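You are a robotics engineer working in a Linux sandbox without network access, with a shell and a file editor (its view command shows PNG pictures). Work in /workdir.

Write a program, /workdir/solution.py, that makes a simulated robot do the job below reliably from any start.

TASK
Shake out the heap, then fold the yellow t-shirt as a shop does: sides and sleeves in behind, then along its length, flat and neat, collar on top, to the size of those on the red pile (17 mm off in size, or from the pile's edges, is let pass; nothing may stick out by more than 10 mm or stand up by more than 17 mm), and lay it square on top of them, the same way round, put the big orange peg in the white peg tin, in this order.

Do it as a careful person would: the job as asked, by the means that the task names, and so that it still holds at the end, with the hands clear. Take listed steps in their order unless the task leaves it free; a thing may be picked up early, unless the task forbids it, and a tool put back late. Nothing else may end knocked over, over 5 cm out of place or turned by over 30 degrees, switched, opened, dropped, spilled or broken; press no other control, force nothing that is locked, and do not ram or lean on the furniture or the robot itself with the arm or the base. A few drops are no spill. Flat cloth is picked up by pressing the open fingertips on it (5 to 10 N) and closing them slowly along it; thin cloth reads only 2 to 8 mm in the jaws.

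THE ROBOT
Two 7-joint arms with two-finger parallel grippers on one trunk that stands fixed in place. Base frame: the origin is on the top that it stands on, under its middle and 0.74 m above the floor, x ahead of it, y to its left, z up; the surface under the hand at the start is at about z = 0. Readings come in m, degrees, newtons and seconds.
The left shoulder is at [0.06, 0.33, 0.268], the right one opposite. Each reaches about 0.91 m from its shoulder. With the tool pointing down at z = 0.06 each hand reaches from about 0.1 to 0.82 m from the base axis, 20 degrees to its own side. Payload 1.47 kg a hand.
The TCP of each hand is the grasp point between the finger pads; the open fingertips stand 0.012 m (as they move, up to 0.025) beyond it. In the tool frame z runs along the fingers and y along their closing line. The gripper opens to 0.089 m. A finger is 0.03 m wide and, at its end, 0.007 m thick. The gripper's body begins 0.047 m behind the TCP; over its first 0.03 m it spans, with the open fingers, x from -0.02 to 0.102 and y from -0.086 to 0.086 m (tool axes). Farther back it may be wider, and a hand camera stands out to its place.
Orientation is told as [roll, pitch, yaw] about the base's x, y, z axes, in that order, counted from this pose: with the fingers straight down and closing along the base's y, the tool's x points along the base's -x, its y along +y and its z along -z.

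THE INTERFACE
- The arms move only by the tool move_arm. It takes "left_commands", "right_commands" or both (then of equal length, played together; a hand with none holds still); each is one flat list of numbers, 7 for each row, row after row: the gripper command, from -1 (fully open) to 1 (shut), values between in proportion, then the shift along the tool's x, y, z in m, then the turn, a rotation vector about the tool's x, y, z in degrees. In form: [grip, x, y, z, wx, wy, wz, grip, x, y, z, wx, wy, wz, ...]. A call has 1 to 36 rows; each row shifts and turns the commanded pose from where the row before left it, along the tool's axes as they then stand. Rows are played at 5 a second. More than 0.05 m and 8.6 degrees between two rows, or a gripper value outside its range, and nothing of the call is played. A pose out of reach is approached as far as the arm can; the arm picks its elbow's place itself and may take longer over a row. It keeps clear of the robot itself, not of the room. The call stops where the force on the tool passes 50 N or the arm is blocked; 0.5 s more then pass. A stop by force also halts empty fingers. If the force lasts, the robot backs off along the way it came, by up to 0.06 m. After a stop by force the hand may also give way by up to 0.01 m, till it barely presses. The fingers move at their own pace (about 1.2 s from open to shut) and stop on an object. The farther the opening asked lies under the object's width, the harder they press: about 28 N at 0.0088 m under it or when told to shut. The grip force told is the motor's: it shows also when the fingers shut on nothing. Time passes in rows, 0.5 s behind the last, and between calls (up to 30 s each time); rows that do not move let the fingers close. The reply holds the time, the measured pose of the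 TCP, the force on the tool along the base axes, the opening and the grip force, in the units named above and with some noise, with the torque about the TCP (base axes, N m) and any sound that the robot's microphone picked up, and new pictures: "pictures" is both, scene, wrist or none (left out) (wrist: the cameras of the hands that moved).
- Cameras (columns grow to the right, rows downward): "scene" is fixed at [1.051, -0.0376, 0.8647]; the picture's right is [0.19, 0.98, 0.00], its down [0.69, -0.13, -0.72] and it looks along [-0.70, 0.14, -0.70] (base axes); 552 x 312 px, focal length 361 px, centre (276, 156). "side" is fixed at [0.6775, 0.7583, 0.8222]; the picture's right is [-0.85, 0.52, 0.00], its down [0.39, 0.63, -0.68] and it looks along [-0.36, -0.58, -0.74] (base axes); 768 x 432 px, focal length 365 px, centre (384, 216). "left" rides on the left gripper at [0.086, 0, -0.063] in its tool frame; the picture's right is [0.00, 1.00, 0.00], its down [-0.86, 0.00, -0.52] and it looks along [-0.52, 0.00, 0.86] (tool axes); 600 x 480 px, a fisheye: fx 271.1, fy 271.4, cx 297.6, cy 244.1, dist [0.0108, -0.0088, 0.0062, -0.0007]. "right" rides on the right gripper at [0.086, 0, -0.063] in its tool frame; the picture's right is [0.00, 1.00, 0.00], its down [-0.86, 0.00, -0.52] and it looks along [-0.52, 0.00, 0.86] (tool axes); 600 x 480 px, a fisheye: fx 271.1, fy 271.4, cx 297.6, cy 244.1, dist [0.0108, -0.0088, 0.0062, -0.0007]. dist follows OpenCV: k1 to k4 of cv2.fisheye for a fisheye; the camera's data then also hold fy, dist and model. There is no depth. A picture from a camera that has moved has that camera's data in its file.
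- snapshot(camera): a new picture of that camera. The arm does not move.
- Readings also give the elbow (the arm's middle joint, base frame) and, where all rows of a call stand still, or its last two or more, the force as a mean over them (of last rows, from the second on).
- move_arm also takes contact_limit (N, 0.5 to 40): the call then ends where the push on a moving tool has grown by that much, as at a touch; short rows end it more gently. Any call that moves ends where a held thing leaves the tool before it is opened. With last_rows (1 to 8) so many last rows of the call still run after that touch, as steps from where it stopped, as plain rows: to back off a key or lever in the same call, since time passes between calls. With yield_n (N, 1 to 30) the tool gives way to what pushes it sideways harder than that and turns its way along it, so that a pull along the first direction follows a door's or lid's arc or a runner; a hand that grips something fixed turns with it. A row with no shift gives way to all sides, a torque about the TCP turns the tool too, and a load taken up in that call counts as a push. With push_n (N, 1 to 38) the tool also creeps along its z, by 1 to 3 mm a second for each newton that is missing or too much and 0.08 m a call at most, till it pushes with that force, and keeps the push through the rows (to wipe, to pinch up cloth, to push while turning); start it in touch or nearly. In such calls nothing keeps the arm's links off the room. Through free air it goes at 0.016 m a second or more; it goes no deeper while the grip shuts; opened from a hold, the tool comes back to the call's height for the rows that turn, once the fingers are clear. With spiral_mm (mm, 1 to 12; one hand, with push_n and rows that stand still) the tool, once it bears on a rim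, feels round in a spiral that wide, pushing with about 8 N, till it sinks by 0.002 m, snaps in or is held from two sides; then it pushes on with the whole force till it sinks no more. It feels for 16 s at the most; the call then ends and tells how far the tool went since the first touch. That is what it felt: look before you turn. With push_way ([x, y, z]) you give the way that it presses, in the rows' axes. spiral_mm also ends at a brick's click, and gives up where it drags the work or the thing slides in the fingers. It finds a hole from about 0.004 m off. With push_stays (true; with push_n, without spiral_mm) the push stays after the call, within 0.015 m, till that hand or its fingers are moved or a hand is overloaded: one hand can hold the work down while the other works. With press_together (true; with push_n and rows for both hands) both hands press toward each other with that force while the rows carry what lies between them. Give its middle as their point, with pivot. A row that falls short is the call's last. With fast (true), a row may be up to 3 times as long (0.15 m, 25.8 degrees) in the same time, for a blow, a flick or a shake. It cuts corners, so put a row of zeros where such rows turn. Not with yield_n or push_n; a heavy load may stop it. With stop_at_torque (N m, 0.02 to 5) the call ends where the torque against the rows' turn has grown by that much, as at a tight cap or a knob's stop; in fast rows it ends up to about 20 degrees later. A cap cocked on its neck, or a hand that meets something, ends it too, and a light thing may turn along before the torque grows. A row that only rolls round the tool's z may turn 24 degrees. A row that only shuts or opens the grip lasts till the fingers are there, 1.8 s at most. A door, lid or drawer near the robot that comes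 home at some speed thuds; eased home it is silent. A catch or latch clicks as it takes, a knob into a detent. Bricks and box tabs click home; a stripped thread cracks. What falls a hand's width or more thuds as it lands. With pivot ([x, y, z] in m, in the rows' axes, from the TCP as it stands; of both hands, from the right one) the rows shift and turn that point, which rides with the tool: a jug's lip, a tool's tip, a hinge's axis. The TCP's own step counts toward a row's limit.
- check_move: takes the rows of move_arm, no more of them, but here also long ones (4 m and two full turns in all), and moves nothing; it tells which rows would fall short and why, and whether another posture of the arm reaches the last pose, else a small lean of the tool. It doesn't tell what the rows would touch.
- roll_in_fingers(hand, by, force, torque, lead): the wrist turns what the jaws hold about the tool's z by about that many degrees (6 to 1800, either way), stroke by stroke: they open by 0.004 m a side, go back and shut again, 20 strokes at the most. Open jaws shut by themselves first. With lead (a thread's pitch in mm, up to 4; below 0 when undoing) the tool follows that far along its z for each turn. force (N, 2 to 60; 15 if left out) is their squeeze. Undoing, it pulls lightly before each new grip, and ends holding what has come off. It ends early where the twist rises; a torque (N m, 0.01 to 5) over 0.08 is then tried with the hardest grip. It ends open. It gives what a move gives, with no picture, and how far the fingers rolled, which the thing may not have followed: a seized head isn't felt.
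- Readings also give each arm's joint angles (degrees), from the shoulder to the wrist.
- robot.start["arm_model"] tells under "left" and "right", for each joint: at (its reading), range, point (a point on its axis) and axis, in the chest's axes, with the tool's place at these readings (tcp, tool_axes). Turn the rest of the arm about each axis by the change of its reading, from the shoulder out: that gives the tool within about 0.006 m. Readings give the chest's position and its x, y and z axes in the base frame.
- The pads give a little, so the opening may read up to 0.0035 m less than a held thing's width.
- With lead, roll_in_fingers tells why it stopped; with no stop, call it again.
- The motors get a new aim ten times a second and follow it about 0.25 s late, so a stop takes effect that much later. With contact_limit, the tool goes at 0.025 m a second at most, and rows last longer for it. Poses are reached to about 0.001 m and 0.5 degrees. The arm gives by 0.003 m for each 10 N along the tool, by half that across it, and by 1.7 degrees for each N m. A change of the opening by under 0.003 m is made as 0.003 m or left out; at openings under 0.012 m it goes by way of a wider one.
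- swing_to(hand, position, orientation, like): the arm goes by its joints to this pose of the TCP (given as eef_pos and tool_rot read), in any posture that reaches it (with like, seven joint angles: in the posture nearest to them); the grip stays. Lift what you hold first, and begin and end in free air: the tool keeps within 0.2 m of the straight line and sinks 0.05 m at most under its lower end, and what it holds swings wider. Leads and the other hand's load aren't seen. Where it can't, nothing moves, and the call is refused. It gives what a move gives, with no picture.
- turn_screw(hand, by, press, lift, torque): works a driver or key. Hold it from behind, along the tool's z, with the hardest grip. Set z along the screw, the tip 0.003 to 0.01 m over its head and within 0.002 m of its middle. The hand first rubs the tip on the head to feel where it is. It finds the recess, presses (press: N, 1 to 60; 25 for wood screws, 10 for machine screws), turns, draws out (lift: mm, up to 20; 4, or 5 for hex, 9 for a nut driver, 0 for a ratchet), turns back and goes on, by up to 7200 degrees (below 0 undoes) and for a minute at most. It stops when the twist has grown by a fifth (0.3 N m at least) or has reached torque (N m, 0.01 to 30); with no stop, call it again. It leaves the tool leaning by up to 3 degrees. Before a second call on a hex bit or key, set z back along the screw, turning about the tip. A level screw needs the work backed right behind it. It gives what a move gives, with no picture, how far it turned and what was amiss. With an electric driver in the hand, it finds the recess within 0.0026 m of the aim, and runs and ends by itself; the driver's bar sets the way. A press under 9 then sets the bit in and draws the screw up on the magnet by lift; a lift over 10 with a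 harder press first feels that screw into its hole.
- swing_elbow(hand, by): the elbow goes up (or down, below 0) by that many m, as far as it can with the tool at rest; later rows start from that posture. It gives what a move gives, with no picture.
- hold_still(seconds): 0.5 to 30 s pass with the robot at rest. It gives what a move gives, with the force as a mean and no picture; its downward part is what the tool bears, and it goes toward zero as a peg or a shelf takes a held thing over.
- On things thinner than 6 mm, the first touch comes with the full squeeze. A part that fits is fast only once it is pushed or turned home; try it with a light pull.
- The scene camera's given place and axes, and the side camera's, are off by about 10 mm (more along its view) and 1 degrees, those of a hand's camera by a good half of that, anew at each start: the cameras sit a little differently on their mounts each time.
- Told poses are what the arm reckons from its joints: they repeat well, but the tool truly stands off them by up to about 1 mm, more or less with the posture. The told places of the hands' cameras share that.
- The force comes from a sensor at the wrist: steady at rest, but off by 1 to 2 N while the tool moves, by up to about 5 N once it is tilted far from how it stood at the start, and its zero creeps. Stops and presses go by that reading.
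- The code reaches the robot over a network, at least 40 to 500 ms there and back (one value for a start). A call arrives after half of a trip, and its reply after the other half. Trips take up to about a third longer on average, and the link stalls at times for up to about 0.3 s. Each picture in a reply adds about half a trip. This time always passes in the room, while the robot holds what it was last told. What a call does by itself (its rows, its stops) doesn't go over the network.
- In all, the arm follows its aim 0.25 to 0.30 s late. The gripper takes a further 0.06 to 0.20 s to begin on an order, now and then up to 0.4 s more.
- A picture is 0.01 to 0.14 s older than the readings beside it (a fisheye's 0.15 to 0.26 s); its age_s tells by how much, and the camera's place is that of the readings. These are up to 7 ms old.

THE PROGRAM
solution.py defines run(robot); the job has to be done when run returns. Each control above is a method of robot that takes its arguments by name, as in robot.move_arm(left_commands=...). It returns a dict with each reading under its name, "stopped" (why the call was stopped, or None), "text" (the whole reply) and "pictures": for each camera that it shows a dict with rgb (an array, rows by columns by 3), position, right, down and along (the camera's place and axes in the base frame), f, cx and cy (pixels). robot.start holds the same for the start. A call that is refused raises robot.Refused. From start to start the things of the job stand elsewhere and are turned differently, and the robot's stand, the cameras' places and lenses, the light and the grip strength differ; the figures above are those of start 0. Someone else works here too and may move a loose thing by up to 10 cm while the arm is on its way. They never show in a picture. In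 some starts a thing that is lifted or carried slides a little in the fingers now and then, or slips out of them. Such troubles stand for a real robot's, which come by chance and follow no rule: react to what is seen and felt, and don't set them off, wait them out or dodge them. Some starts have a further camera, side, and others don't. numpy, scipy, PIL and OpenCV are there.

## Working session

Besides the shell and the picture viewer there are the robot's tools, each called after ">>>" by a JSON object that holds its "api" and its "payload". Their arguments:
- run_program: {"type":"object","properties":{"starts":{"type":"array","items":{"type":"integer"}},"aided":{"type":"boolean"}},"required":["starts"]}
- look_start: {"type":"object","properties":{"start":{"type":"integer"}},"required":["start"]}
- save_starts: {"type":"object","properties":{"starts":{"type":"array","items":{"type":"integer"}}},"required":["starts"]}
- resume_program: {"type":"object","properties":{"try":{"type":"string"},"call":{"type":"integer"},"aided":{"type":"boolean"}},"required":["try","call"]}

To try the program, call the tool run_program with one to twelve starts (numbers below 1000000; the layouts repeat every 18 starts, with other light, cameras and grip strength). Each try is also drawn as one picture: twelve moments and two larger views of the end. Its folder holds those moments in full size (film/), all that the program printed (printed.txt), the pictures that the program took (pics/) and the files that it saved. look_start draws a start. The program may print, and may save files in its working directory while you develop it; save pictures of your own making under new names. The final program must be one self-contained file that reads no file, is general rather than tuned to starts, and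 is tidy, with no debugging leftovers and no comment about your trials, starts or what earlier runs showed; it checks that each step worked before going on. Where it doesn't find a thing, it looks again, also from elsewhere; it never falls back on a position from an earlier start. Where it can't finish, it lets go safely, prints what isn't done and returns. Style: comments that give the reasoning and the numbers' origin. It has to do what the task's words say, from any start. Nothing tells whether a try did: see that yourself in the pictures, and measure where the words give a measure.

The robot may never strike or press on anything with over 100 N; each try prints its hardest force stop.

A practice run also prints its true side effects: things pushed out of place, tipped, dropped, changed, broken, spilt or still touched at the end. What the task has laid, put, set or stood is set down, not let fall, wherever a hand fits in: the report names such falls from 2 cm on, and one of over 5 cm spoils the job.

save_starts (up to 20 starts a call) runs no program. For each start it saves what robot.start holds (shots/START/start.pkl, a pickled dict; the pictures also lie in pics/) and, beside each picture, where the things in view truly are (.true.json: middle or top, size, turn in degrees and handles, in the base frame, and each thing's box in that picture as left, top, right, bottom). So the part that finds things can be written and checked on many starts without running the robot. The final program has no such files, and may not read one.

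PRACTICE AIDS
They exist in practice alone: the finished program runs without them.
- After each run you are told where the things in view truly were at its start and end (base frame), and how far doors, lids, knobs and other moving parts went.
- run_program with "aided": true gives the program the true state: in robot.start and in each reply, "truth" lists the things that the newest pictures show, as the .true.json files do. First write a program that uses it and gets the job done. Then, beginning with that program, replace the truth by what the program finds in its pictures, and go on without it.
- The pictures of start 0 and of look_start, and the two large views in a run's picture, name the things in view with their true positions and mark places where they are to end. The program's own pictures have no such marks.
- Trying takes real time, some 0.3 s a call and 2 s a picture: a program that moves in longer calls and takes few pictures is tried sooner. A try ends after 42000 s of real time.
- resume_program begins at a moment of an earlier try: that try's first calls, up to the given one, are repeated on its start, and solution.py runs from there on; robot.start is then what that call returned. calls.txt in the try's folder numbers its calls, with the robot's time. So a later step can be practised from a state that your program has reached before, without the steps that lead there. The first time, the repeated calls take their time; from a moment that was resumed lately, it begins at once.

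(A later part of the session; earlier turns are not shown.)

View /workdir/view/left.png

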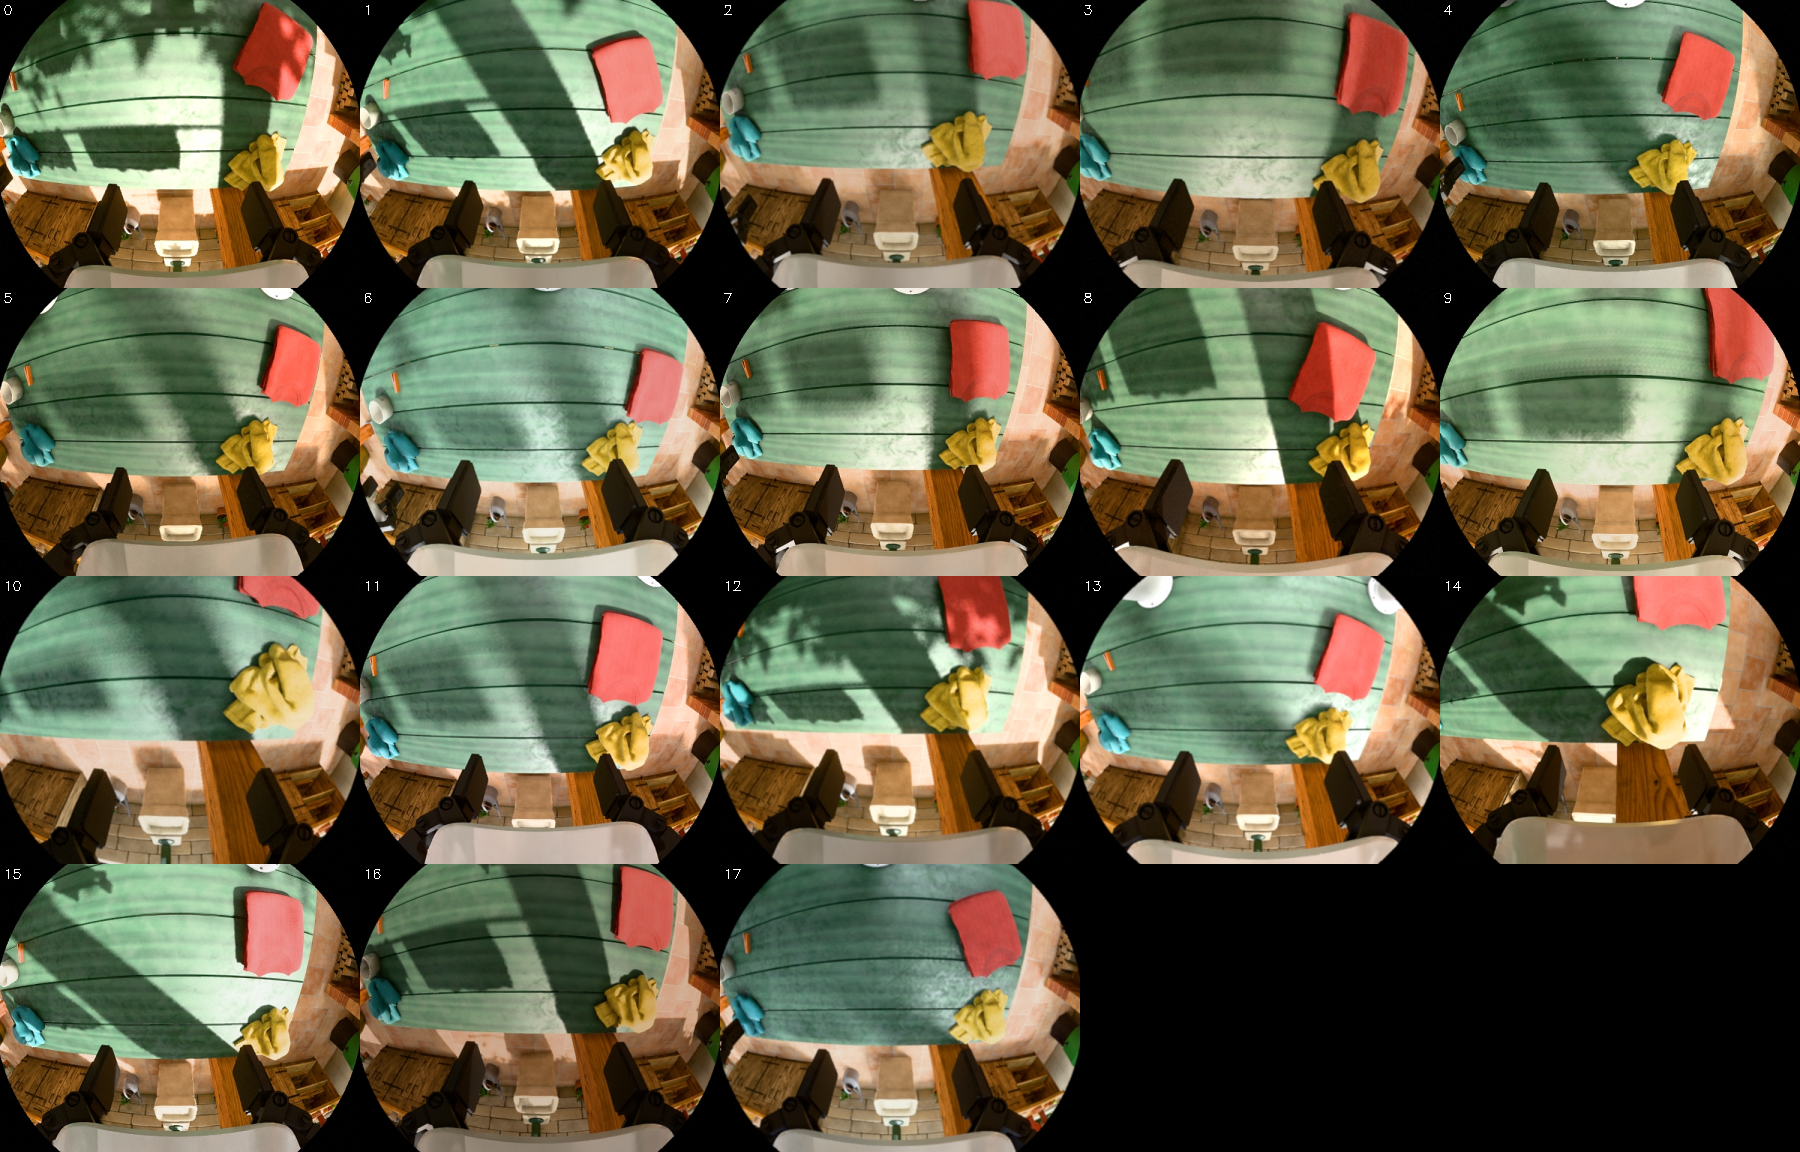

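View /workdir/view/side.png

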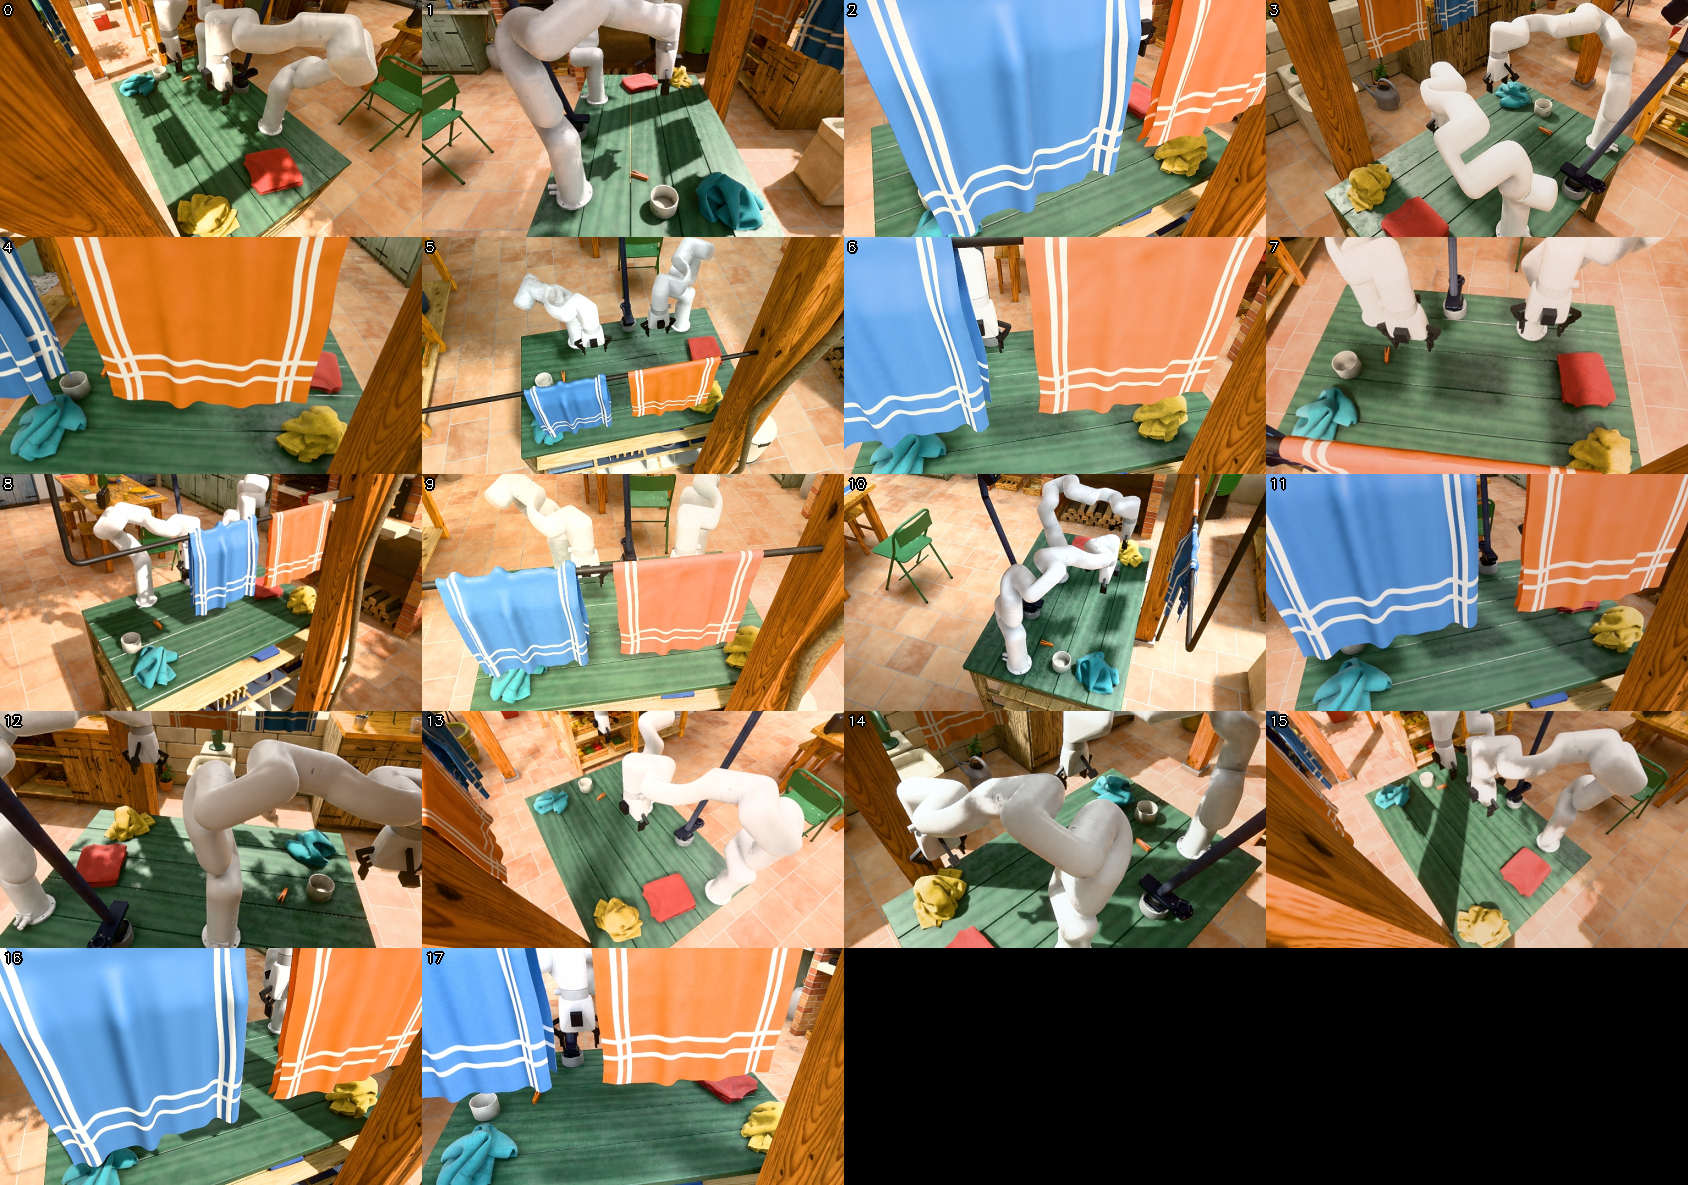

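View /workdir/view/scene.png

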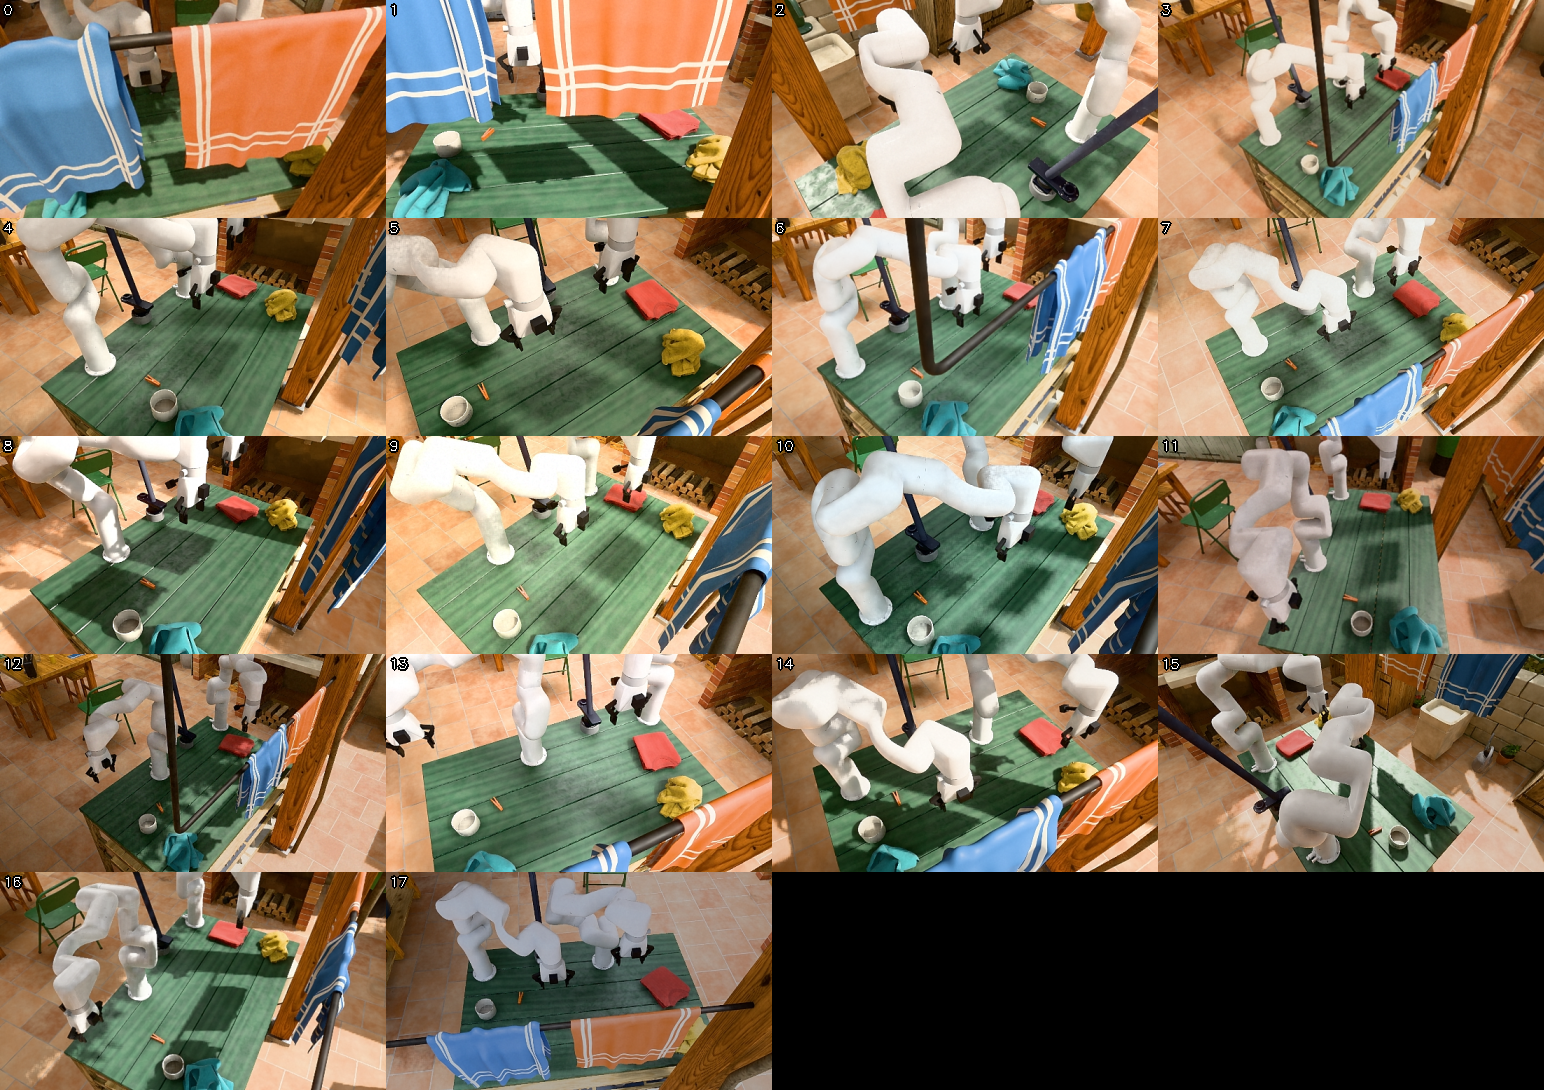

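```bash
cd /workdir; python3 -c "
import pickle,numpy as np
np.set_printoptions(precision=3,suppress=True,linewidth=200)
for i in range(18):
    s=pickle.load(open(f'shots/{i}/start.pkl','rb'))
    am=s['arm_model']
    print(i,'L',s['left_eef_pos'],s['left_tool_rot'],'R',s['right_eef_pos'],s['right_tool_rot'],am['left']['point'][0],am['right']['point'][0],s['chest position'])
    print('    ',s['left_joint angles'],s['right_joint angles'])
    for c in ('left','right'):
        p=s['pictures'][c]
        print('    ',c,np.array(p['position'])-s[c+'_eef_pos'],p['along'],p['f'],p['cx'],p['cy'],p['rgb'].shape,p.get('dist'),p.get('model'))
"
```

```text
0 L [0.3623, 0.2883, 0.3348] [0.0, 0.0, -0.1] R [0.3884, -0.0489, 0.2894] [0.0, 0.0, -0.1] [0.06, 0.33, 0.0] [0.06, -0.33, 0.0] [-0.0, 0.0, 0.268]
     [64.9, -46.9, -36.6, 128.2, -25.8, 92.2, -143.1] [36.0, -8.8, 4.2, 116.4, 0.7, 72.5, -139.9]
     left [-0.086  0.     0.064] [ 0.516 -0.002 -0.857] 271.1 297.6 244.1 (480, 600, 3) [ 0.011 -0.009  0.006 -0.001] fisheye
     right [-0.087  0.     0.064] [ 0.516 -0.002 -0.857] 271.1 297.6 244.1 (480, 600, 3) [ 0.011 -0.009  0.006 -0.001] fisheye
1 L [0.3721, 0.2751, 0.3515] [0.0, 0.0, 0.0] R [0.3874, -0.0579, 0.2937] [0.0, 0.0, 0.0] [0.06, 0.33, 0.0] [0.06, -0.33, 0.0] [0.0, -0.0002, 0.268]
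     [80.7, -51.4, -42.0, 122.7, -31.9, 98.7, -134.0] [35.4, -10.3, 4.0, 117.2, 0.8, 73.1, -140.9]
     left [-0.086  0.     0.063] [ 0.518 -0.001 -0.856] 271.1 297.6 244.1 (480, 600, 3) [ 0.011 -0.009  0.006 -0.001] fisheye
     right [-0.086 -0.001  0.063] [ 0.518 -0.    -0.856] 271.1 297.6 244.1 (480, 600, 3) [ 0.011 -0.009  0.006 -0.001] fisheye
2 L [0.3693, 0.279, 0.3715] [0.0, -0.1, -0.1] R [0.4623, -0.026, 0.332] [0.0, 0.0, -0.1] [0.06, 0.33, 0.0] [0.06, -0.33, 0.0] [0.0, -0.0003, 0.2681]
     [37.6, -33.7, -19.3, 121.7, -10.6, 90.4, -158.8] [27.4, 5.1, 10.3, 94.0, -0.9, 81.0, -142.2]
     left [-0.086  0.     0.063] [ 0.518 -0.002 -0.856] 271.1 297.6 244.1 (480, 600, 3) [ 0.011 -0.009  0.006 -0.001] fisheye
     right [-0.086  0.001  0.063] [ 0.517 -0.001 -0.856] 271.1 297.6 244.1 (480, 600, 3) [ 0.011 -0.009  0.006 -0.001] fisheye
3 L [0.4282, 0.3134, 0.2772] [0.0, 0.0, -0.1] R [0.4626, -0.0162, 0.3032] [0.0, 0.0, -0.1] [0.06, 0.33, 0.0] [0.06, -0.33, 0.0] [-0.0001, -0.0, 0.2681]
     [64.6, -36.0, -49.2, 128.4, -27.0, 78.4, -152.8] [25.5, 6.2, 13.3, 97.3, -1.5, 76.6, -140.9]
     left [-0.087 -0.     0.063] [ 0.518 -0.002 -0.855] 271.1 297.6 244.1 (480, 600, 3) [ 0.011 -0.009  0.006 -0.001] fisheye
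     right [-0.085 -0.     0.063] [ 0.518 -0.001 -0.855] 271.1 297.6 244.1 (480, 600, 3) [ 0.011 -0.009  0.006 -0.001] fisheye
4 L [0.3518, 0.301, 0.3693] [0.0, -0.1, -0.1] R [0.3892, -0.0405, 0.2806] [0.0, -0.1, 0.0] [0.06, 0.33, 0.0] [0.06, -0.33, 0.0] [-0.0002, 0.0, 0.2681]
     [-95.8, -76.0, 37.5, 118.7, 45.6, 124.0, 124.3] [36.9, -7.7, 4.2, 116.6, 0.6, 71.0, -139.2]
     left [-0.086  0.     0.063] [ 0.519 -0.003 -0.855] 271.1 297.6 244.1 (480, 600, 3) [ 0.011 -0.009  0.006 -0.001] fisheye
     right [-0.087  0.001  0.064] [ 0.518 -0.001 -0.855] 271.1 297.6 244.1 (480, 600, 3) [ 0.011 -0.009  0.006 -0.001] fisheye
5 L [0.3845, 0.076, 0.3533] [-0.1, 0.1, -0.1] R [0.4352, -0.2407, 0.3587] [0.0, 0.0, -0.1] [0.06, 0.33, 0.0] [0.06, -0.33, 0.0] [-0.0001, -0.0, 0.268]
     [39.8, -12.8, -1.6, 109.8, -0.3, 82.9, -141.8] [93.9, -41.9, -53.9, 111.1, -32.8, 95.7, -135.2]
     left [-0.086  0.     0.063] [ 0.517 -0.002 -0.856] 271.1 297.6 244.1 (480, 600, 3) [ 0.011 -0.009  0.006 -0.001] fisheye
     right [-0.086  0.001  0.063] [ 0.517 -0.001 -0.856] 271.1 297.6 244.1 (480, 600, 3) [ 0.011 -0.009  0.006 -0.001] fisheye
6 L [0.345, 0.3078, 0.3566] [-0.6, 0.1, 0.2] R [0.4624, -0.0027, 0.295] [0.0, 0.0, 0.0] [0.06, 0.33, 0.0] [0.06, -0.33, 0.0] [-0.0001, 0.0001, 0.268]
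     [53.2, -46.1, -30.0, 127.1, -20.7, 94.3, -150.2] [27.5, 8.0, 12.6, 96.4, -1.8, 75.8, -139.6]
     left [-0.087  0.     0.063] [ 0.516 -0.007 -0.856] 271.1 297.6 244.1 (480, 600, 3) [ 0.011 -0.009  0.006 -0.001] fisheye
     right [-0.086 -0.001  0.063] [ 0.518  0.    -0.856] 271.1 297.6 244.1 (480, 600, 3) [ 0.011 -0.009  0.006 -0.001] fisheye
7 L [0.35, 0.3039, 0.3722] [0.0, -0.2, 0.0] R [0.389, -0.0419, 0.3048] [0.1, -0.2, 0.1] [0.06, 0.33, 0.0] [0.06, -0.33, 0.0] [0.0002, 0.0, 0.2681]
     [68.5, -50.6, -35.4, 122.7, -27.2, 100.7, -141.2] [37.2, -8.3, 3.7, 113.3, 0.5, 74.8, -139.3]
     left [-0.087 -0.     0.063] [ 0.519  0.003 -0.854] 271.1 297.6 244.1 (480, 600, 3) [ 0.011 -0.009  0.006 -0.001] fisheye
     right [-0.086 -0.001  0.063] [ 0.519  0.004 -0.854] 271.1 297.6 244.1 (480, 600, 3) [ 0.011 -0.009  0.006 -0.001] fisheye
8 L [0.3635, 0.1454, 0.3337] [0.0, 0.0, -0.1] R [0.4114, -0.212, 0.3082] [0.0, 0.0, -0.1] [0.06, 0.33, 0.0] [0.06, -0.33, 0.0] [0.0001, -0.0, 0.2681]
     [61.5, -26.8, -23.5, 122.7, -10.5, 82.2, -138.4] [79.2, -34.2, -46.5, 123.5, -24.4, 82.4, -138.4]
     left [-0.087 -0.     0.063] [ 0.518 -0.002 -0.855] 271.1 297.6 244.1 (480, 600, 3) [ 0.011 -0.009  0.006 -0.001] fisheye
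     right [-0.086  0.001  0.063] [ 0.518 -0.002 -0.856] 271.1 297.6 244.1 (480, 600, 3) [ 0.011 -0.009  0.006 -0.001] fisheye
9 L [0.4434, 0.1328, 0.268] [0.0, 0.1, 0.0] R [0.4085, -0.2165, 0.2796] [0.1, -0.1, 0.1] [0.06, 0.33, 0.0] [0.06, -0.33, 0.0] [-0.0, -0.0, 0.268]
     [41.2, -8.9, -13.2, 119.7, -2.1, 69.0, -151.0] [78.1, -35.5, -47.7, 128.6, -26.0, 78.1, -138.1]
     left [-0.087  0.     0.063] [ 0.516 -0.001 -0.857] 271.1 297.6 244.1 (480, 600, 3) [ 0.011 -0.009  0.006 -0.001] fisheye
     right [-0.089 -0.001  0.061] [ 0.519  0.002 -0.855] 271.1 297.6 244.1 (480, 600, 3) [ 0.011 -0.009  0.006 -0.001] fisheye
10 L [0.4267, 0.4521, 0.2663] [0.1, 0.0, 0.0] R [0.3891, 0.0454, 0.3017] [0.0, 0.0, -0.1] [0.06, 0.33, 0.0] [0.06, -0.33, 0.0] [0.0001, 0.0002, 0.2682]
     [-28.7, -17.5, 9.2, 128.2, 2.9, 69.1, 159.1] [44.2, 3.9, 4.8, 100.2, -0.3, 75.9, -131.0]
     left [-0.086 -0.     0.064] [ 0.516  0.001 -0.856] 271.1 297.6 244.1 (480, 600, 3) [ 0.011 -0.009  0.006 -0.001] fisheye
     right [-0.086  0.     0.064] [ 0.517 -0.    -0.856] 271.1 297.6 244.1 (480, 600, 3) [ 0.011 -0.009  0.006 -0.001] fisheye
11 L [0.3885, 0.0492, 0.3119] [0.0, 0.0, 0.0] R [0.1498, -0.7203, 0.2931] [0.0, -0.1, -0.2] [0.06, 0.33, 0.0] [0.06, -0.33, 0.0] [-0.0001, 0.0, 0.2679]
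     [32.5, -9.3, 7.4, 113.1, 1.2, 76.1, -140.5] [-74.9, -15.2, -1.9, 122.0, -0.4, 73.1, 103.5]
     left [-0.082 -0.     0.057] [ 0.516 -0.001 -0.856] 271.1 297.6 244.1 (480, 600, 3) [ 0.011 -0.009  0.006 -0.001] fisheye
     right [-0.086  0.     0.063] [ 0.518 -0.003 -0.855] 271.1 297.6 244.1 (480, 600, 3) [ 0.011 -0.009  0.006 -0.001] fisheye
12 L [0.4627, 0.0078, 0.3663] [0.0, -0.1, -0.1] R [0.1014, -0.7283, 0.3231] [0.0, 0.0, 0.0] [0.06, 0.33, 0.0] [0.06, -0.33, 0.0] [-0.0001, 0.0002, 0.2678]
     [26.4, 8.5, 13.8, 84.2, -2.0, 87.5, -139.9] [-81.9, -15.3, -1.9, 117.1, -0.5, 78.2, 96.4]
     left [-0.086 -0.001  0.064] [ 0.518 -0.001 -0.856] 271.1 297.6 244.1 (480, 600, 3) [ 0.011 -0.009  0.006 -0.001] fisheye
     right [-0.086  0.     0.063] [ 0.517 -0.    -0.856] 271.1 297.6 244.1 (480, 600, 3) [ 0.011 -0.009  0.006 -0.001] fisheye
13 L [0.3187, -0.0344, 0.3723] [0.0, 0.0, -0.1] R [0.0941, -0.7292, 0.2936] [-0.1, -0.1, 0.0] [0.06, 0.33, 0.0] [0.06, -0.33, 0.0] [0.0, 0.0001, 0.268]
     [35.8, -5.8, 17.6, 99.4, 1.7, 86.2, -126.9] [-85.0, -15.2, -0.1, 121.9, 0.0, 73.2, 94.9]
     left [-0.087  0.     0.064] [ 0.519 -0.001 -0.855] 271.1 297.6 244.1 (480, 600, 3) [ 0.011 -0.009  0.006 -0.001] fisheye
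     right [-0.087 -0.001  0.063] [ 0.519 -0.003 -0.855] 271.1 297.6 244.1 (480, 600, 3) [ 0.011 -0.009  0.006 -0.001] fisheye
14 L [0.4484, 0.4907, 0.2688] [0.0, 0.0, 0.0] R [0.4624, -0.0269, 0.2732] [0.0, 0.0, 0.0] [0.06, 0.33, 0.0] [0.06, -0.33, 0.0] [0.0, -0.0, 0.2681]
     [-67.0, -14.5, 40.5, 121.5, 10.0, 69.9, 149.1] [24.4, 5.2, 13.2, 103.4, -1.2, 71.4, -142.1]
     left [-0.086  0.     0.064] [ 0.517  0.001 -0.856] 271.1 297.6 244.1 (480, 600, 3) [ 0.011 -0.009  0.006 -0.001] fisheye
     right [-0.086  0.001  0.063] [ 0.518  0.001 -0.856] 271.1 297.6 244.1 (480, 600, 3) [ 0.011 -0.009  0.006 -0.001] fisheye
15 L [0.3716, 0.1224, 0.3432] [0.0, 0.0, -0.1] R [0.3613, -0.1516, 0.335] [0.0, 0.0, -0.1] [0.06, 0.33, 0.0] [0.06, -0.33, 0.0] [-0.0, -0.0, 0.268]
     [60.9, -22.1, -21.9, 118.1, -8.1, 82.6, -138.6] [59.9, -27.5, -22.6, 123.2, -10.3, 82.6, -139.0]
     left [-0.087  0.     0.063] [ 0.519 -0.002 -0.855] 271.1 297.6 244.1 (480, 600, 3) [ 0.011 -0.009  0.006 -0.001] fisheye
     right [-0.083 -0.001  0.058] [ 0.519 -0.001 -0.855] 271.1 297.6 244.1 (480, 600, 3) [ 0.011 -0.009  0.006 -0.001] fisheye
16 L [0.4622, 0.0243, 0.365] [0.0, -0.1, 0.0] R [0.15, -0.7209, 0.2745] [-0.1, -0.1, -0.2] [0.06, 0.33, 0.0] [0.06, -0.33, 0.0] [-0.0001, 0.0, 0.2679]
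     [26.3, 6.1, 11.9, 87.3, -1.3, 86.7, -141.8] [-73.1, -14.8, -3.6, 124.6, -0.9, 70.0, 103.9]
     left [-0.086 -0.     0.063] [ 0.518 -0.    -0.855] 271.1 297.6 244.1 (480, 600, 3) [ 0.011 -0.009  0.006 -0.001] fisheye
     right [-0.086  0.     0.063] [ 0.519 -0.004 -0.855] 271.1 297.6 244.1 (480, 600, 3) [ 0.011 -0.009  0.006 -0.001] fisheye
17 L [0.3594, 0.3727, 0.3681] [0.2, 0.2, 0.2] R [0.3877, 0.0558, 0.2947] [0.0, 0.0, 0.0] [0.06, 0.33, 0.0] [0.06, -0.33, 0.0] [-0.0001, -0.0001, 0.2681]
     [-90.8, -61.0, 41.1, 120.1, 37.2, 109.0, 126.3] [45.7, 5.3, 4.2, 99.7, -0.4, 75.0, -130.0]
     left [-0.086 -0.001  0.064] [ 0.514  0.005 -0.858] 271.1 297.6 244.1 (480, 600, 3) [ 0.011 -0.009  0.006 -0.001] fisheye
     right [-0.086  0.     0.063] [ 0.517 -0.001 -0.856] 271.1 297.6 244.1 (480, 600, 3) [ 0.011 -0.009  0.006 -0.001] fisheye
```

```bash
cd /workdir; cat > tools/geo.py <<'E'
import numpy as np, cv2, json, pickle
def project(cam, P):
    P=np.asarray(P,float); d=P-np.asarray(cam['position'])
    x=d@np.asarray(cam['right']); y=d@np.asarray(cam['down']); z=d@np.asarray(cam['along'])
    if cam.get('model')=='fisheye':
        r=np.hypot(x,y); th=np.arctan2(r,z); k=cam['dist']; t2=th*th
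        td=th*(1+t2*(k[0]+t2*(k[1]+t2*(k[2]+t2*k[3]))))
        s=td/np.maximum(r,1e-9); s=np.where(th>1.5,1e3,s)
        return np.stack([cam['cx']+cam['f']*x*s,cam['cy']+cam.get('fy',cam['f'])*y*s],-1)
    z=np.where(z>1e-3,z,1e-6)
    return np.stack([cam['cx']+cam['f']*x/z,cam['cy']+cam['f']*y/z],-1)
def topview(cam,x0=-0.15,x1=0.85,y0=-0.9,y1=0.9,res=0.002,z=0.0):
    # picture up = +x, picture left = +y
    xs=np.arange(x1,x0,-res); ys=np.arange(y1,y0,-res)
    X,Y=np.meshgrid(xs,ys,indexing='ij')
    uv=project(cam,np.stack([X,Y,np.full_like(X,z)],-1)).astype(np.float32)
    return cv2.remap(cam['rgb'],uv[...,0],uv[...,1],cv2.INTER_CUBIC)
def grid(im,x1=0.85,y1=0.9,res=0.002,step=0.1):
    im=im.copy(); h,w=im.shape[:2]
    for x in np.arange(-1,1.5,step):
        r=int(round((x1-x)/res))
        if 0<=r<h: cv2.line(im,(0,r),(8,r),(255,255,255),1); cv2.putText(im,f'{x:.2f}',(8,r+4),0,0.35,(255,255,255),1)
        for y in np.arange(-1.5,1.5,step):
            c=int(round((y1-y)/res))
            if 0<=r<h and 0<=c<w: cv2.circle(im,(c,r),1,(255,0,255),-1)
    for y in np.arange(-1.5,1.5,step):
        c=int(round((y1-y)/res))
        if 0<=c<w: cv2.putText(im,f'{y:.2f}',(c-12,10),0,0.35,(255,255,255),1)
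    return im
def loadcam(png):
    c=json.load(open(png[:-4]+'.json')); c['rgb']=cv2.imread(png)[...,::-1].copy(); return c
def save(f,rgb): cv2.imwrite(f,np.ascontiguousarray(rgb[...,::-1]))
E
python3 -c "
import sys; sys.path.insert(0,'tools')
from geo import *
ims=[]
for s,c in ((0,'left'),(0,'side'),(13,'left'),(13,'scene')):
    st=pickle.load(open(f'shots/{s}/start.pkl','rb'))
    ims.append(grid(topview(st['pictures'][c],y0=-1.0,y1=0.8),y1=0.8))
save('view/a.png',np.vstack([np.hstack(ims[:2]),np.hstack(ims[2:])]))
"
```

```text
(no output)
```

View /workdir/view/a.png

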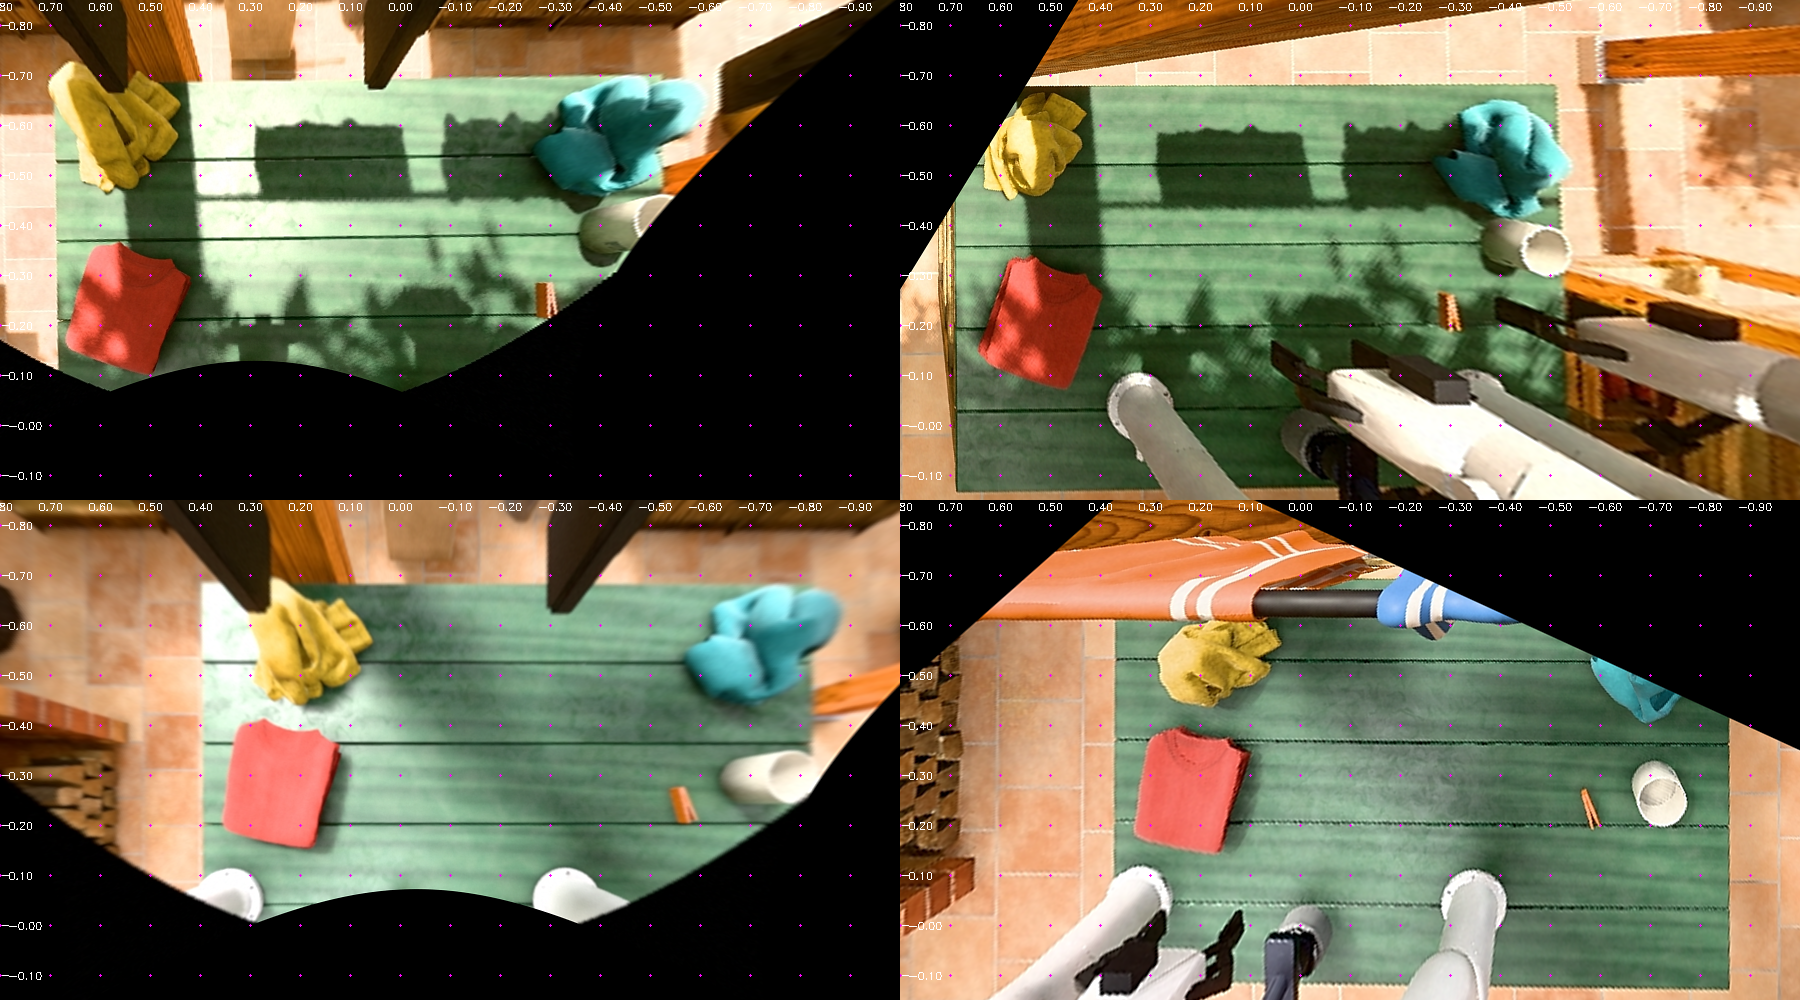

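```bash
cd /workdir; cat > base.py <<'E'
import numpy as np, time, os
from scipy.spatial.transform import Rotation as Rot
R0=np.diag([-1.,1.,-1.])
def rpy(r=0,p=0,y=0): return Rot.from_euler('xyz',[r,p,y],degrees=True).as_matrix()@R0
class Bot:
    def __init__(s,robot):
        s.r=robot; s.last=robot.start; s.grip={h:(-1 if robot.start[h+'_opening']>0.05 else 1) for h in('left','right')}
    def pos(s,h): return np.array(s.last[h+'_eef_pos'],float)
    def rot(s,h): return rpy(*s.last[h+'_tool_rot'])
    def call(s,**k):
        t=time.time(); s.last=s.r.move_arm(**k)
        L=s.last
        print('t=%.1f real %.1f'%(L['clock'],time.time()-t),*[(h[0],L[h+'_eef_pos'],L[h+'_tool_rot'],L[h+'_ft_force'],L[h+'_opening']) for h in('left','right') if h+'_commands' in k],L['stopped'])
        return s.last
    def go(s,step=0.045,turn=8,n=1,pictures='none',hold=0,**kw):
        tg={h:kw.pop(h) for h in('left','right') if h in kw}
        N=n
        for h,t in tg.items():
            p,R=t[0],t[1]
            p=s.pos(h) if p is None else np.array(p,float); R=s.rot(h) if R is None else R
            if len(t)>2: s.grip[h]=t[2]
            tg[h]=(p,R)
            N=max(N,int(np.ceil(np.linalg.norm(p-s.pos(h))/step)),int(np.ceil(np.degrees(Rot.from_matrix(s.rot(h).T@R).magnitude())/turn)))
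        cm={}
        for h,(p,R) in tg.items():
            p0,Ra=s.pos(h),s.rot(h); w=Rot.from_matrix(Ra.T@R).as_rotvec()/N
            rows=[];Rc=Ra
            for i in range(N):
                rows+= [s.grip[h],*(Rc.T@(p-p0)/N),*np.degrees(w)]
                Rc=Rc@Rot.from_rotvec(w).as_matrix()
            rows+=[s.grip[h],0,0,0,0,0,0]*hold
            cm[h+'_commands']=[float(v) for v in rows]
        return s.call(pictures=pictures,**cm,**kw)
def truth(L,name='yellow'):
    T=L.get('truth',[])
    if isinstance(T,dict): T=T.get('things',T)
    for t in T:
        if name in t['name']: print('  TRUTH',t)
E
cat > solution.py <<'E'
import sys,os
print(os.getcwd(), os.listdir('.'), __file__)
sys.path.insert(0,'/workdir')
from base import *
def run(robot):
    b=Bot(robot)
    print(robot.start.keys())
    L=b.go(left=([0.27,0.53,0.22],rpy(0,25,0)),pictures='wrist',hold=1); print(L['text']); truth(L,'')
    L=b.go(left=([0.57,0.54,0.25],rpy(0,25,0)),pictures='wrist',hold=1); truth(L)
    L=b.go(left=([0.57,0.54,0.14],rpy(0,0,0)),pictures='wrist',hold=1); truth(L)
    L=b.go(left=([0.57,0.54,0.07],rpy(0,0,0)),step=0.02); 
    L=b.go(left=(None,None,1),hold=6,pictures='both'); truth(L)
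    L=b.go(left=([0.55,0.5,0.35],None),pictures='both'); truth(L)
    L=b.go(left=([0.45,0.2,0.6],None),right=([0.35,-0.3,0.35],rpy(0,0,90)),pictures='both',hold=3); truth(L)
    L=b.go(right=([0.42,-0.2,0.3],rpy(0,-40,90)),pictures='both',hold=3); truth(L)
    print(robot.hold_still(seconds=2)['text'])
E
```

```text
(no output)
```

>>> {"api": "run_program", "payload": {"starts": [0], "aided": true}}

```text
start 0: the program ran to its end; ended at 25 s after 9 calls; force stops 0; side effects: ws tee is still touched; picture: runs/003_start0/film.png
truly, at the start (base frame, m): yellow t-shirt middle [0.572, 0.541, 0.032], its own corners (two of the hem, then the upper outer ends) [[0.494, 0.527, 0.001], [0.565, 0.544, 0.001], [0.633, 0.45, 0.001], [0.508, 0.611, 0.001]], the middle of its top edge [0.658, 0.529, 0.005], 20% lying open; big orange peg middle [0.241, -0.28, 0.008], turned 5.0 degrees; white peg tin top [0.376, -0.403, 0.004], turned 172.0 degrees; folded red t-shirt middle [0.24, 0.526, 0.031], turned -110.0 degrees; folded red t-shirt middle [0.236, 0.533, 0.01], turned -112.0 degrees; teal swim shorts middle [0.545, -0.371, 0.031], its own corners (two of the hem, then the upper outer ends) [[0.502, -0.339, 0.001], [0.531, -0.451, 0.001], [0.578, -0.413, 0.004], [0.599, -0.378, 0.001]], the middle of its top edge [0.655, -0.394, 0.02], 24% lying open; white peg tin middle [0.376, -0.403, 0.03], turned -98.0 degrees
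truly, at the end (base frame, m): yellow t-shirt middle [0.458, 0.235, 0.49], its own corners (two of the hem, then the upper outer ends) [[0.397, 0.192, 0.431], [0.437, 0.224, 0.468], [0.539, 0.199, 0.421], [0.372, 0.223, 0.334]], the middle of its top edge [0.551, 0.259, 0.433], 13% lying open; big orange peg middle [0.241, -0.28, 0.008], turned 5.0 degrees; white peg tin top [0.376, -0.403, 0.004], turned 172.0 degrees; orange hand towel middle [0.79, 0.152, 0.573], its own corners [[0.786, 0.301, 0.428], [0.772, 0.008, 0.423], [0.793, 0.004, 0.432], [0.798, 0.301, 0.427]], 5% lying open; white peg tin middle [0.376, -0.403, 0.03], turned -98.0 degrees; teal swim shorts middle [0.545, -0.371, 0.031], its own corners (two of the hem, then the upper outer ends) [[0.502, -0.339, 0.001], [0.531, -0.451, 0.001], [0.578, -0.413, 0.004], [0.599, -0.378, 0.001]], the middle of its top edge [0.655, -0.394, 0.02], 24% lying open
: 'yellow t-shirt', 'centre': [0.57, 0.544, 0.027], 'corners': [[0.638, 0.437, 0.004], [0.672, 0.537, 0.003], [0.489, 0.631, 0.004], [0.472, 0.529, 0.011]], 'top_z': 0.097, 'own_corners': [[0.493, 0.527, 0.001], [0.564, 0.54, 0.001], [0.632, 0.45, 0.001], [0.508, 0.611, 0.001]], 'lies_open': 0.19, 'neck': [0.658, 0.529, 0.005]}
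t=15.9 real 72.3 ('l', [0.5507, 0.5007, 0.35], [0.3, 0.0, -0.1], [-0.5, -0.2, -0.4], 0.0092) None
  TRUTH {'name': 'yellow t-shirt', 'centre': [0.545, 0.502, 0.268], 'corners': [[0.441, 0.458, 0.206], [0.648, 0.468, 0.276], [0.645, 0.524, 0.219], [0.458, 0.512, 0.131]], 'top_z': 0.377, 'own_corners': [[0.483, 0.461, 0.209], [0.523, 0.492, 0.245], [0.627, 0.464, 0.199], [0.454, 0.492, 0.113]], 'lies_open': 0.13, 'neck': [0.641, 0.525, 0.211]}
t=19.6 real 131.7 ('l', [0.4622, 0.2327, 0.5729], [0.1, 0.0, 0.0], [-0.5, 0.2, -0.8], 0.0092) ('r', [0.3544, -0.2789, 0.3456], [0.0, 0.1, 82.4], [0.3, 0.2, 0.1], 0.0889) None
  TRUTH {'name': 'yellow t-shirt', 'centre': [0.457, 0.234, 0.49], 'corners': [[0.355, 0.189, 0.428], [0.549, 0.187, 0.426], [0.56, 0.251, 0.449], [0.399, 0.274, 0.423]], 'top_z': 0.6, 'own_corners': [[0.391, 0.194, 0.432], [0.435, 0.223, 0.468], [0.539, 0.197, 0.422], [0.374, 0.22, 0.335]], 'lies_open': 0.13, 'neck': [0.551, 0.255, 0.432]}
t=21.6 real 88.3 ('r', [0.3868, -0.2383, 0.3229], [0.7, -20.5, 86.3], [0.4, 0.1, 0.1], 0.0889) None
  TRUTH {'name': 'yellow t-shirt', 'centre': [0.458, 0.235, 0.49], 'corners': [[0.55, 0.19, 0.425], [0.56, 0.254, 0.449], [0.422, 0.296, 0.358], [0.356, 0.192, 0.423]], 'top_z': 0.599, 'own_corners': [[0.397, 0.192, 0.431], [0.437, 0.224, 0.468], [0.539, 0.199, 0.421], [0.372, 0.223, 0.334]], 'lies_open': 0.13, 'neck': [0.551, 0.259, 0.433]}
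clock: 24.6
left_eef_pos: [0.4624, 0.2329, 0.5728]
left_tool_rot: [0.1, 0.0, 0.0]
left_ft_force: [-0.2, -0.2, -0.7]
left_mean force: [-0.37, 0.04, -0.71]
left_torque: [0.05, -0.03, 0.0]
left_opening: 0.0092
left_grip_force: 27.5
left_joint angles: [172.8, -30.0, -93.3, 20.9, -56.2, 143.0, -151.0]
left_elbow: [0.215, 0.2969, 0.5202]
right_eef_pos: [0.3867, -0.2385, 0.3229]
right_tool_rot: [0.6, -20.4, 86.3]
right_ft_force: [0.2, 0.1, 0.1]
right_mean force: [0.27, 0.05, 0.1]
right_torque: [-0.02, 0.03, 0.0]
right_opening: 0.0889
right_grip_force: 0.0
right_joint angles: [152.7, -115.7, -13.7, 122.3, -68.7, 145.9, -175.5]
right_elbow: [0.32, -0.4499, 0.187]
chest position: [-0.0, 0.0, 0.268]
chest axes: [[1.0, 0.0, 0.0], [0.0, 1.0, 0.0], [0.0, 0.0, 1.0]]
```

```bash
cd /workdir; ls -R runs/003_start0 | head -80; grep -E '^t=|^/' runs/003_start0/printed.txt; cat runs/003_start0/calls.txt
```

```text
runs/003_start0:
calls.txt
film
film.png
pics
printed.txt
solution.py

runs/003_start0/film:
00_0s.png
01_5s.png
02_5s.png
03_13s.png
04_13s.png
05_16s.png
06_16s.png
07_20s.png
08_20s.png
09_22s.png
10_22s.png
11_25s.png

runs/003_start0/pics:
000_left.json
000_left.png
000_right.json
000_right.png
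000_scene.json
000_scene.png
000_side.json
000_side.png
001_left.json
001_left.png
002_left.json
002_left.png
004_left.json
004_left.png
006_left.json
006_left.png
006_scene.json
006_scene.png
007_left.json
007_left.png
007_scene.json
007_scene.png
008_left.json
008_left.png
008_right.json
008_right.png
008_scene.json
008_scene.png
009_right.json
009_right.png
009_scene.json
009_scene.png
/workdir/runs/003_start0 ['.link', 'solution.py', 'printed.txt', 'pics'] solution.py
t=2.3 real 6.7 ('l', [0.2691, 0.5299, 0.22], [-0.2, 25.1, -0.1], [0.0, -0.2, -0.1], 0.0889) None
t=5.2 real 8.3 ('l', [0.5704, 0.5399, 0.2501], [0.2, 25.1, 0.3], [0.1, -0.1, 0.1], 0.0889) None
t=7.2 real 5.7 ('l', [0.5702, 0.5403, 0.1407], [-0.2, -0.3, -0.2], [-0.4, 0.0, 0.0], 0.0889) None
t=9.0 real 15.0 ('l', [0.5702, 0.5394, 0.0701], [0.2, 0.4, -0.1], [-0.2, 0.1, 0.3], 0.0889) None
t=13.4 real 101.0 ('l', [0.5699, 0.5395, 0.0703], [0.3, -0.1, -0.2], [-0.2, 0.2, 0.2], 0.0092) None
t=15.9 real 72.3 ('l', [0.5507, 0.5007, 0.35], [0.3, 0.0, -0.1], [-0.5, -0.2, -0.4], 0.0092) None
t=19.6 real 131.7 ('l', [0.4622, 0.2327, 0.5729], [0.1, 0.0, 0.0], [-0.5, 0.2, -0.8], 0.0092) ('r', [0.3544, -0.2789, 0.3456], [0.0, 0.1, 82.4], [0.3, 0.2, 0.1], 0.0889) None
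t=21.6 real 88.3 ('r', [0.3868, -0.2383, 0.3229], [0.7, -20.5, 86.3], [0.4, 0.1, 0.1], 0.0889) None
1 2.3 s move_arm
2 5.2 s move_arm
3 7.2 s move_arm
4 9.0 s move_arm
5 13.4 s move_arm
6 15.9 s move_arm
7 19.6 s move_arm
8 21.6 s move_arm
9 24.6 s hold_still
```

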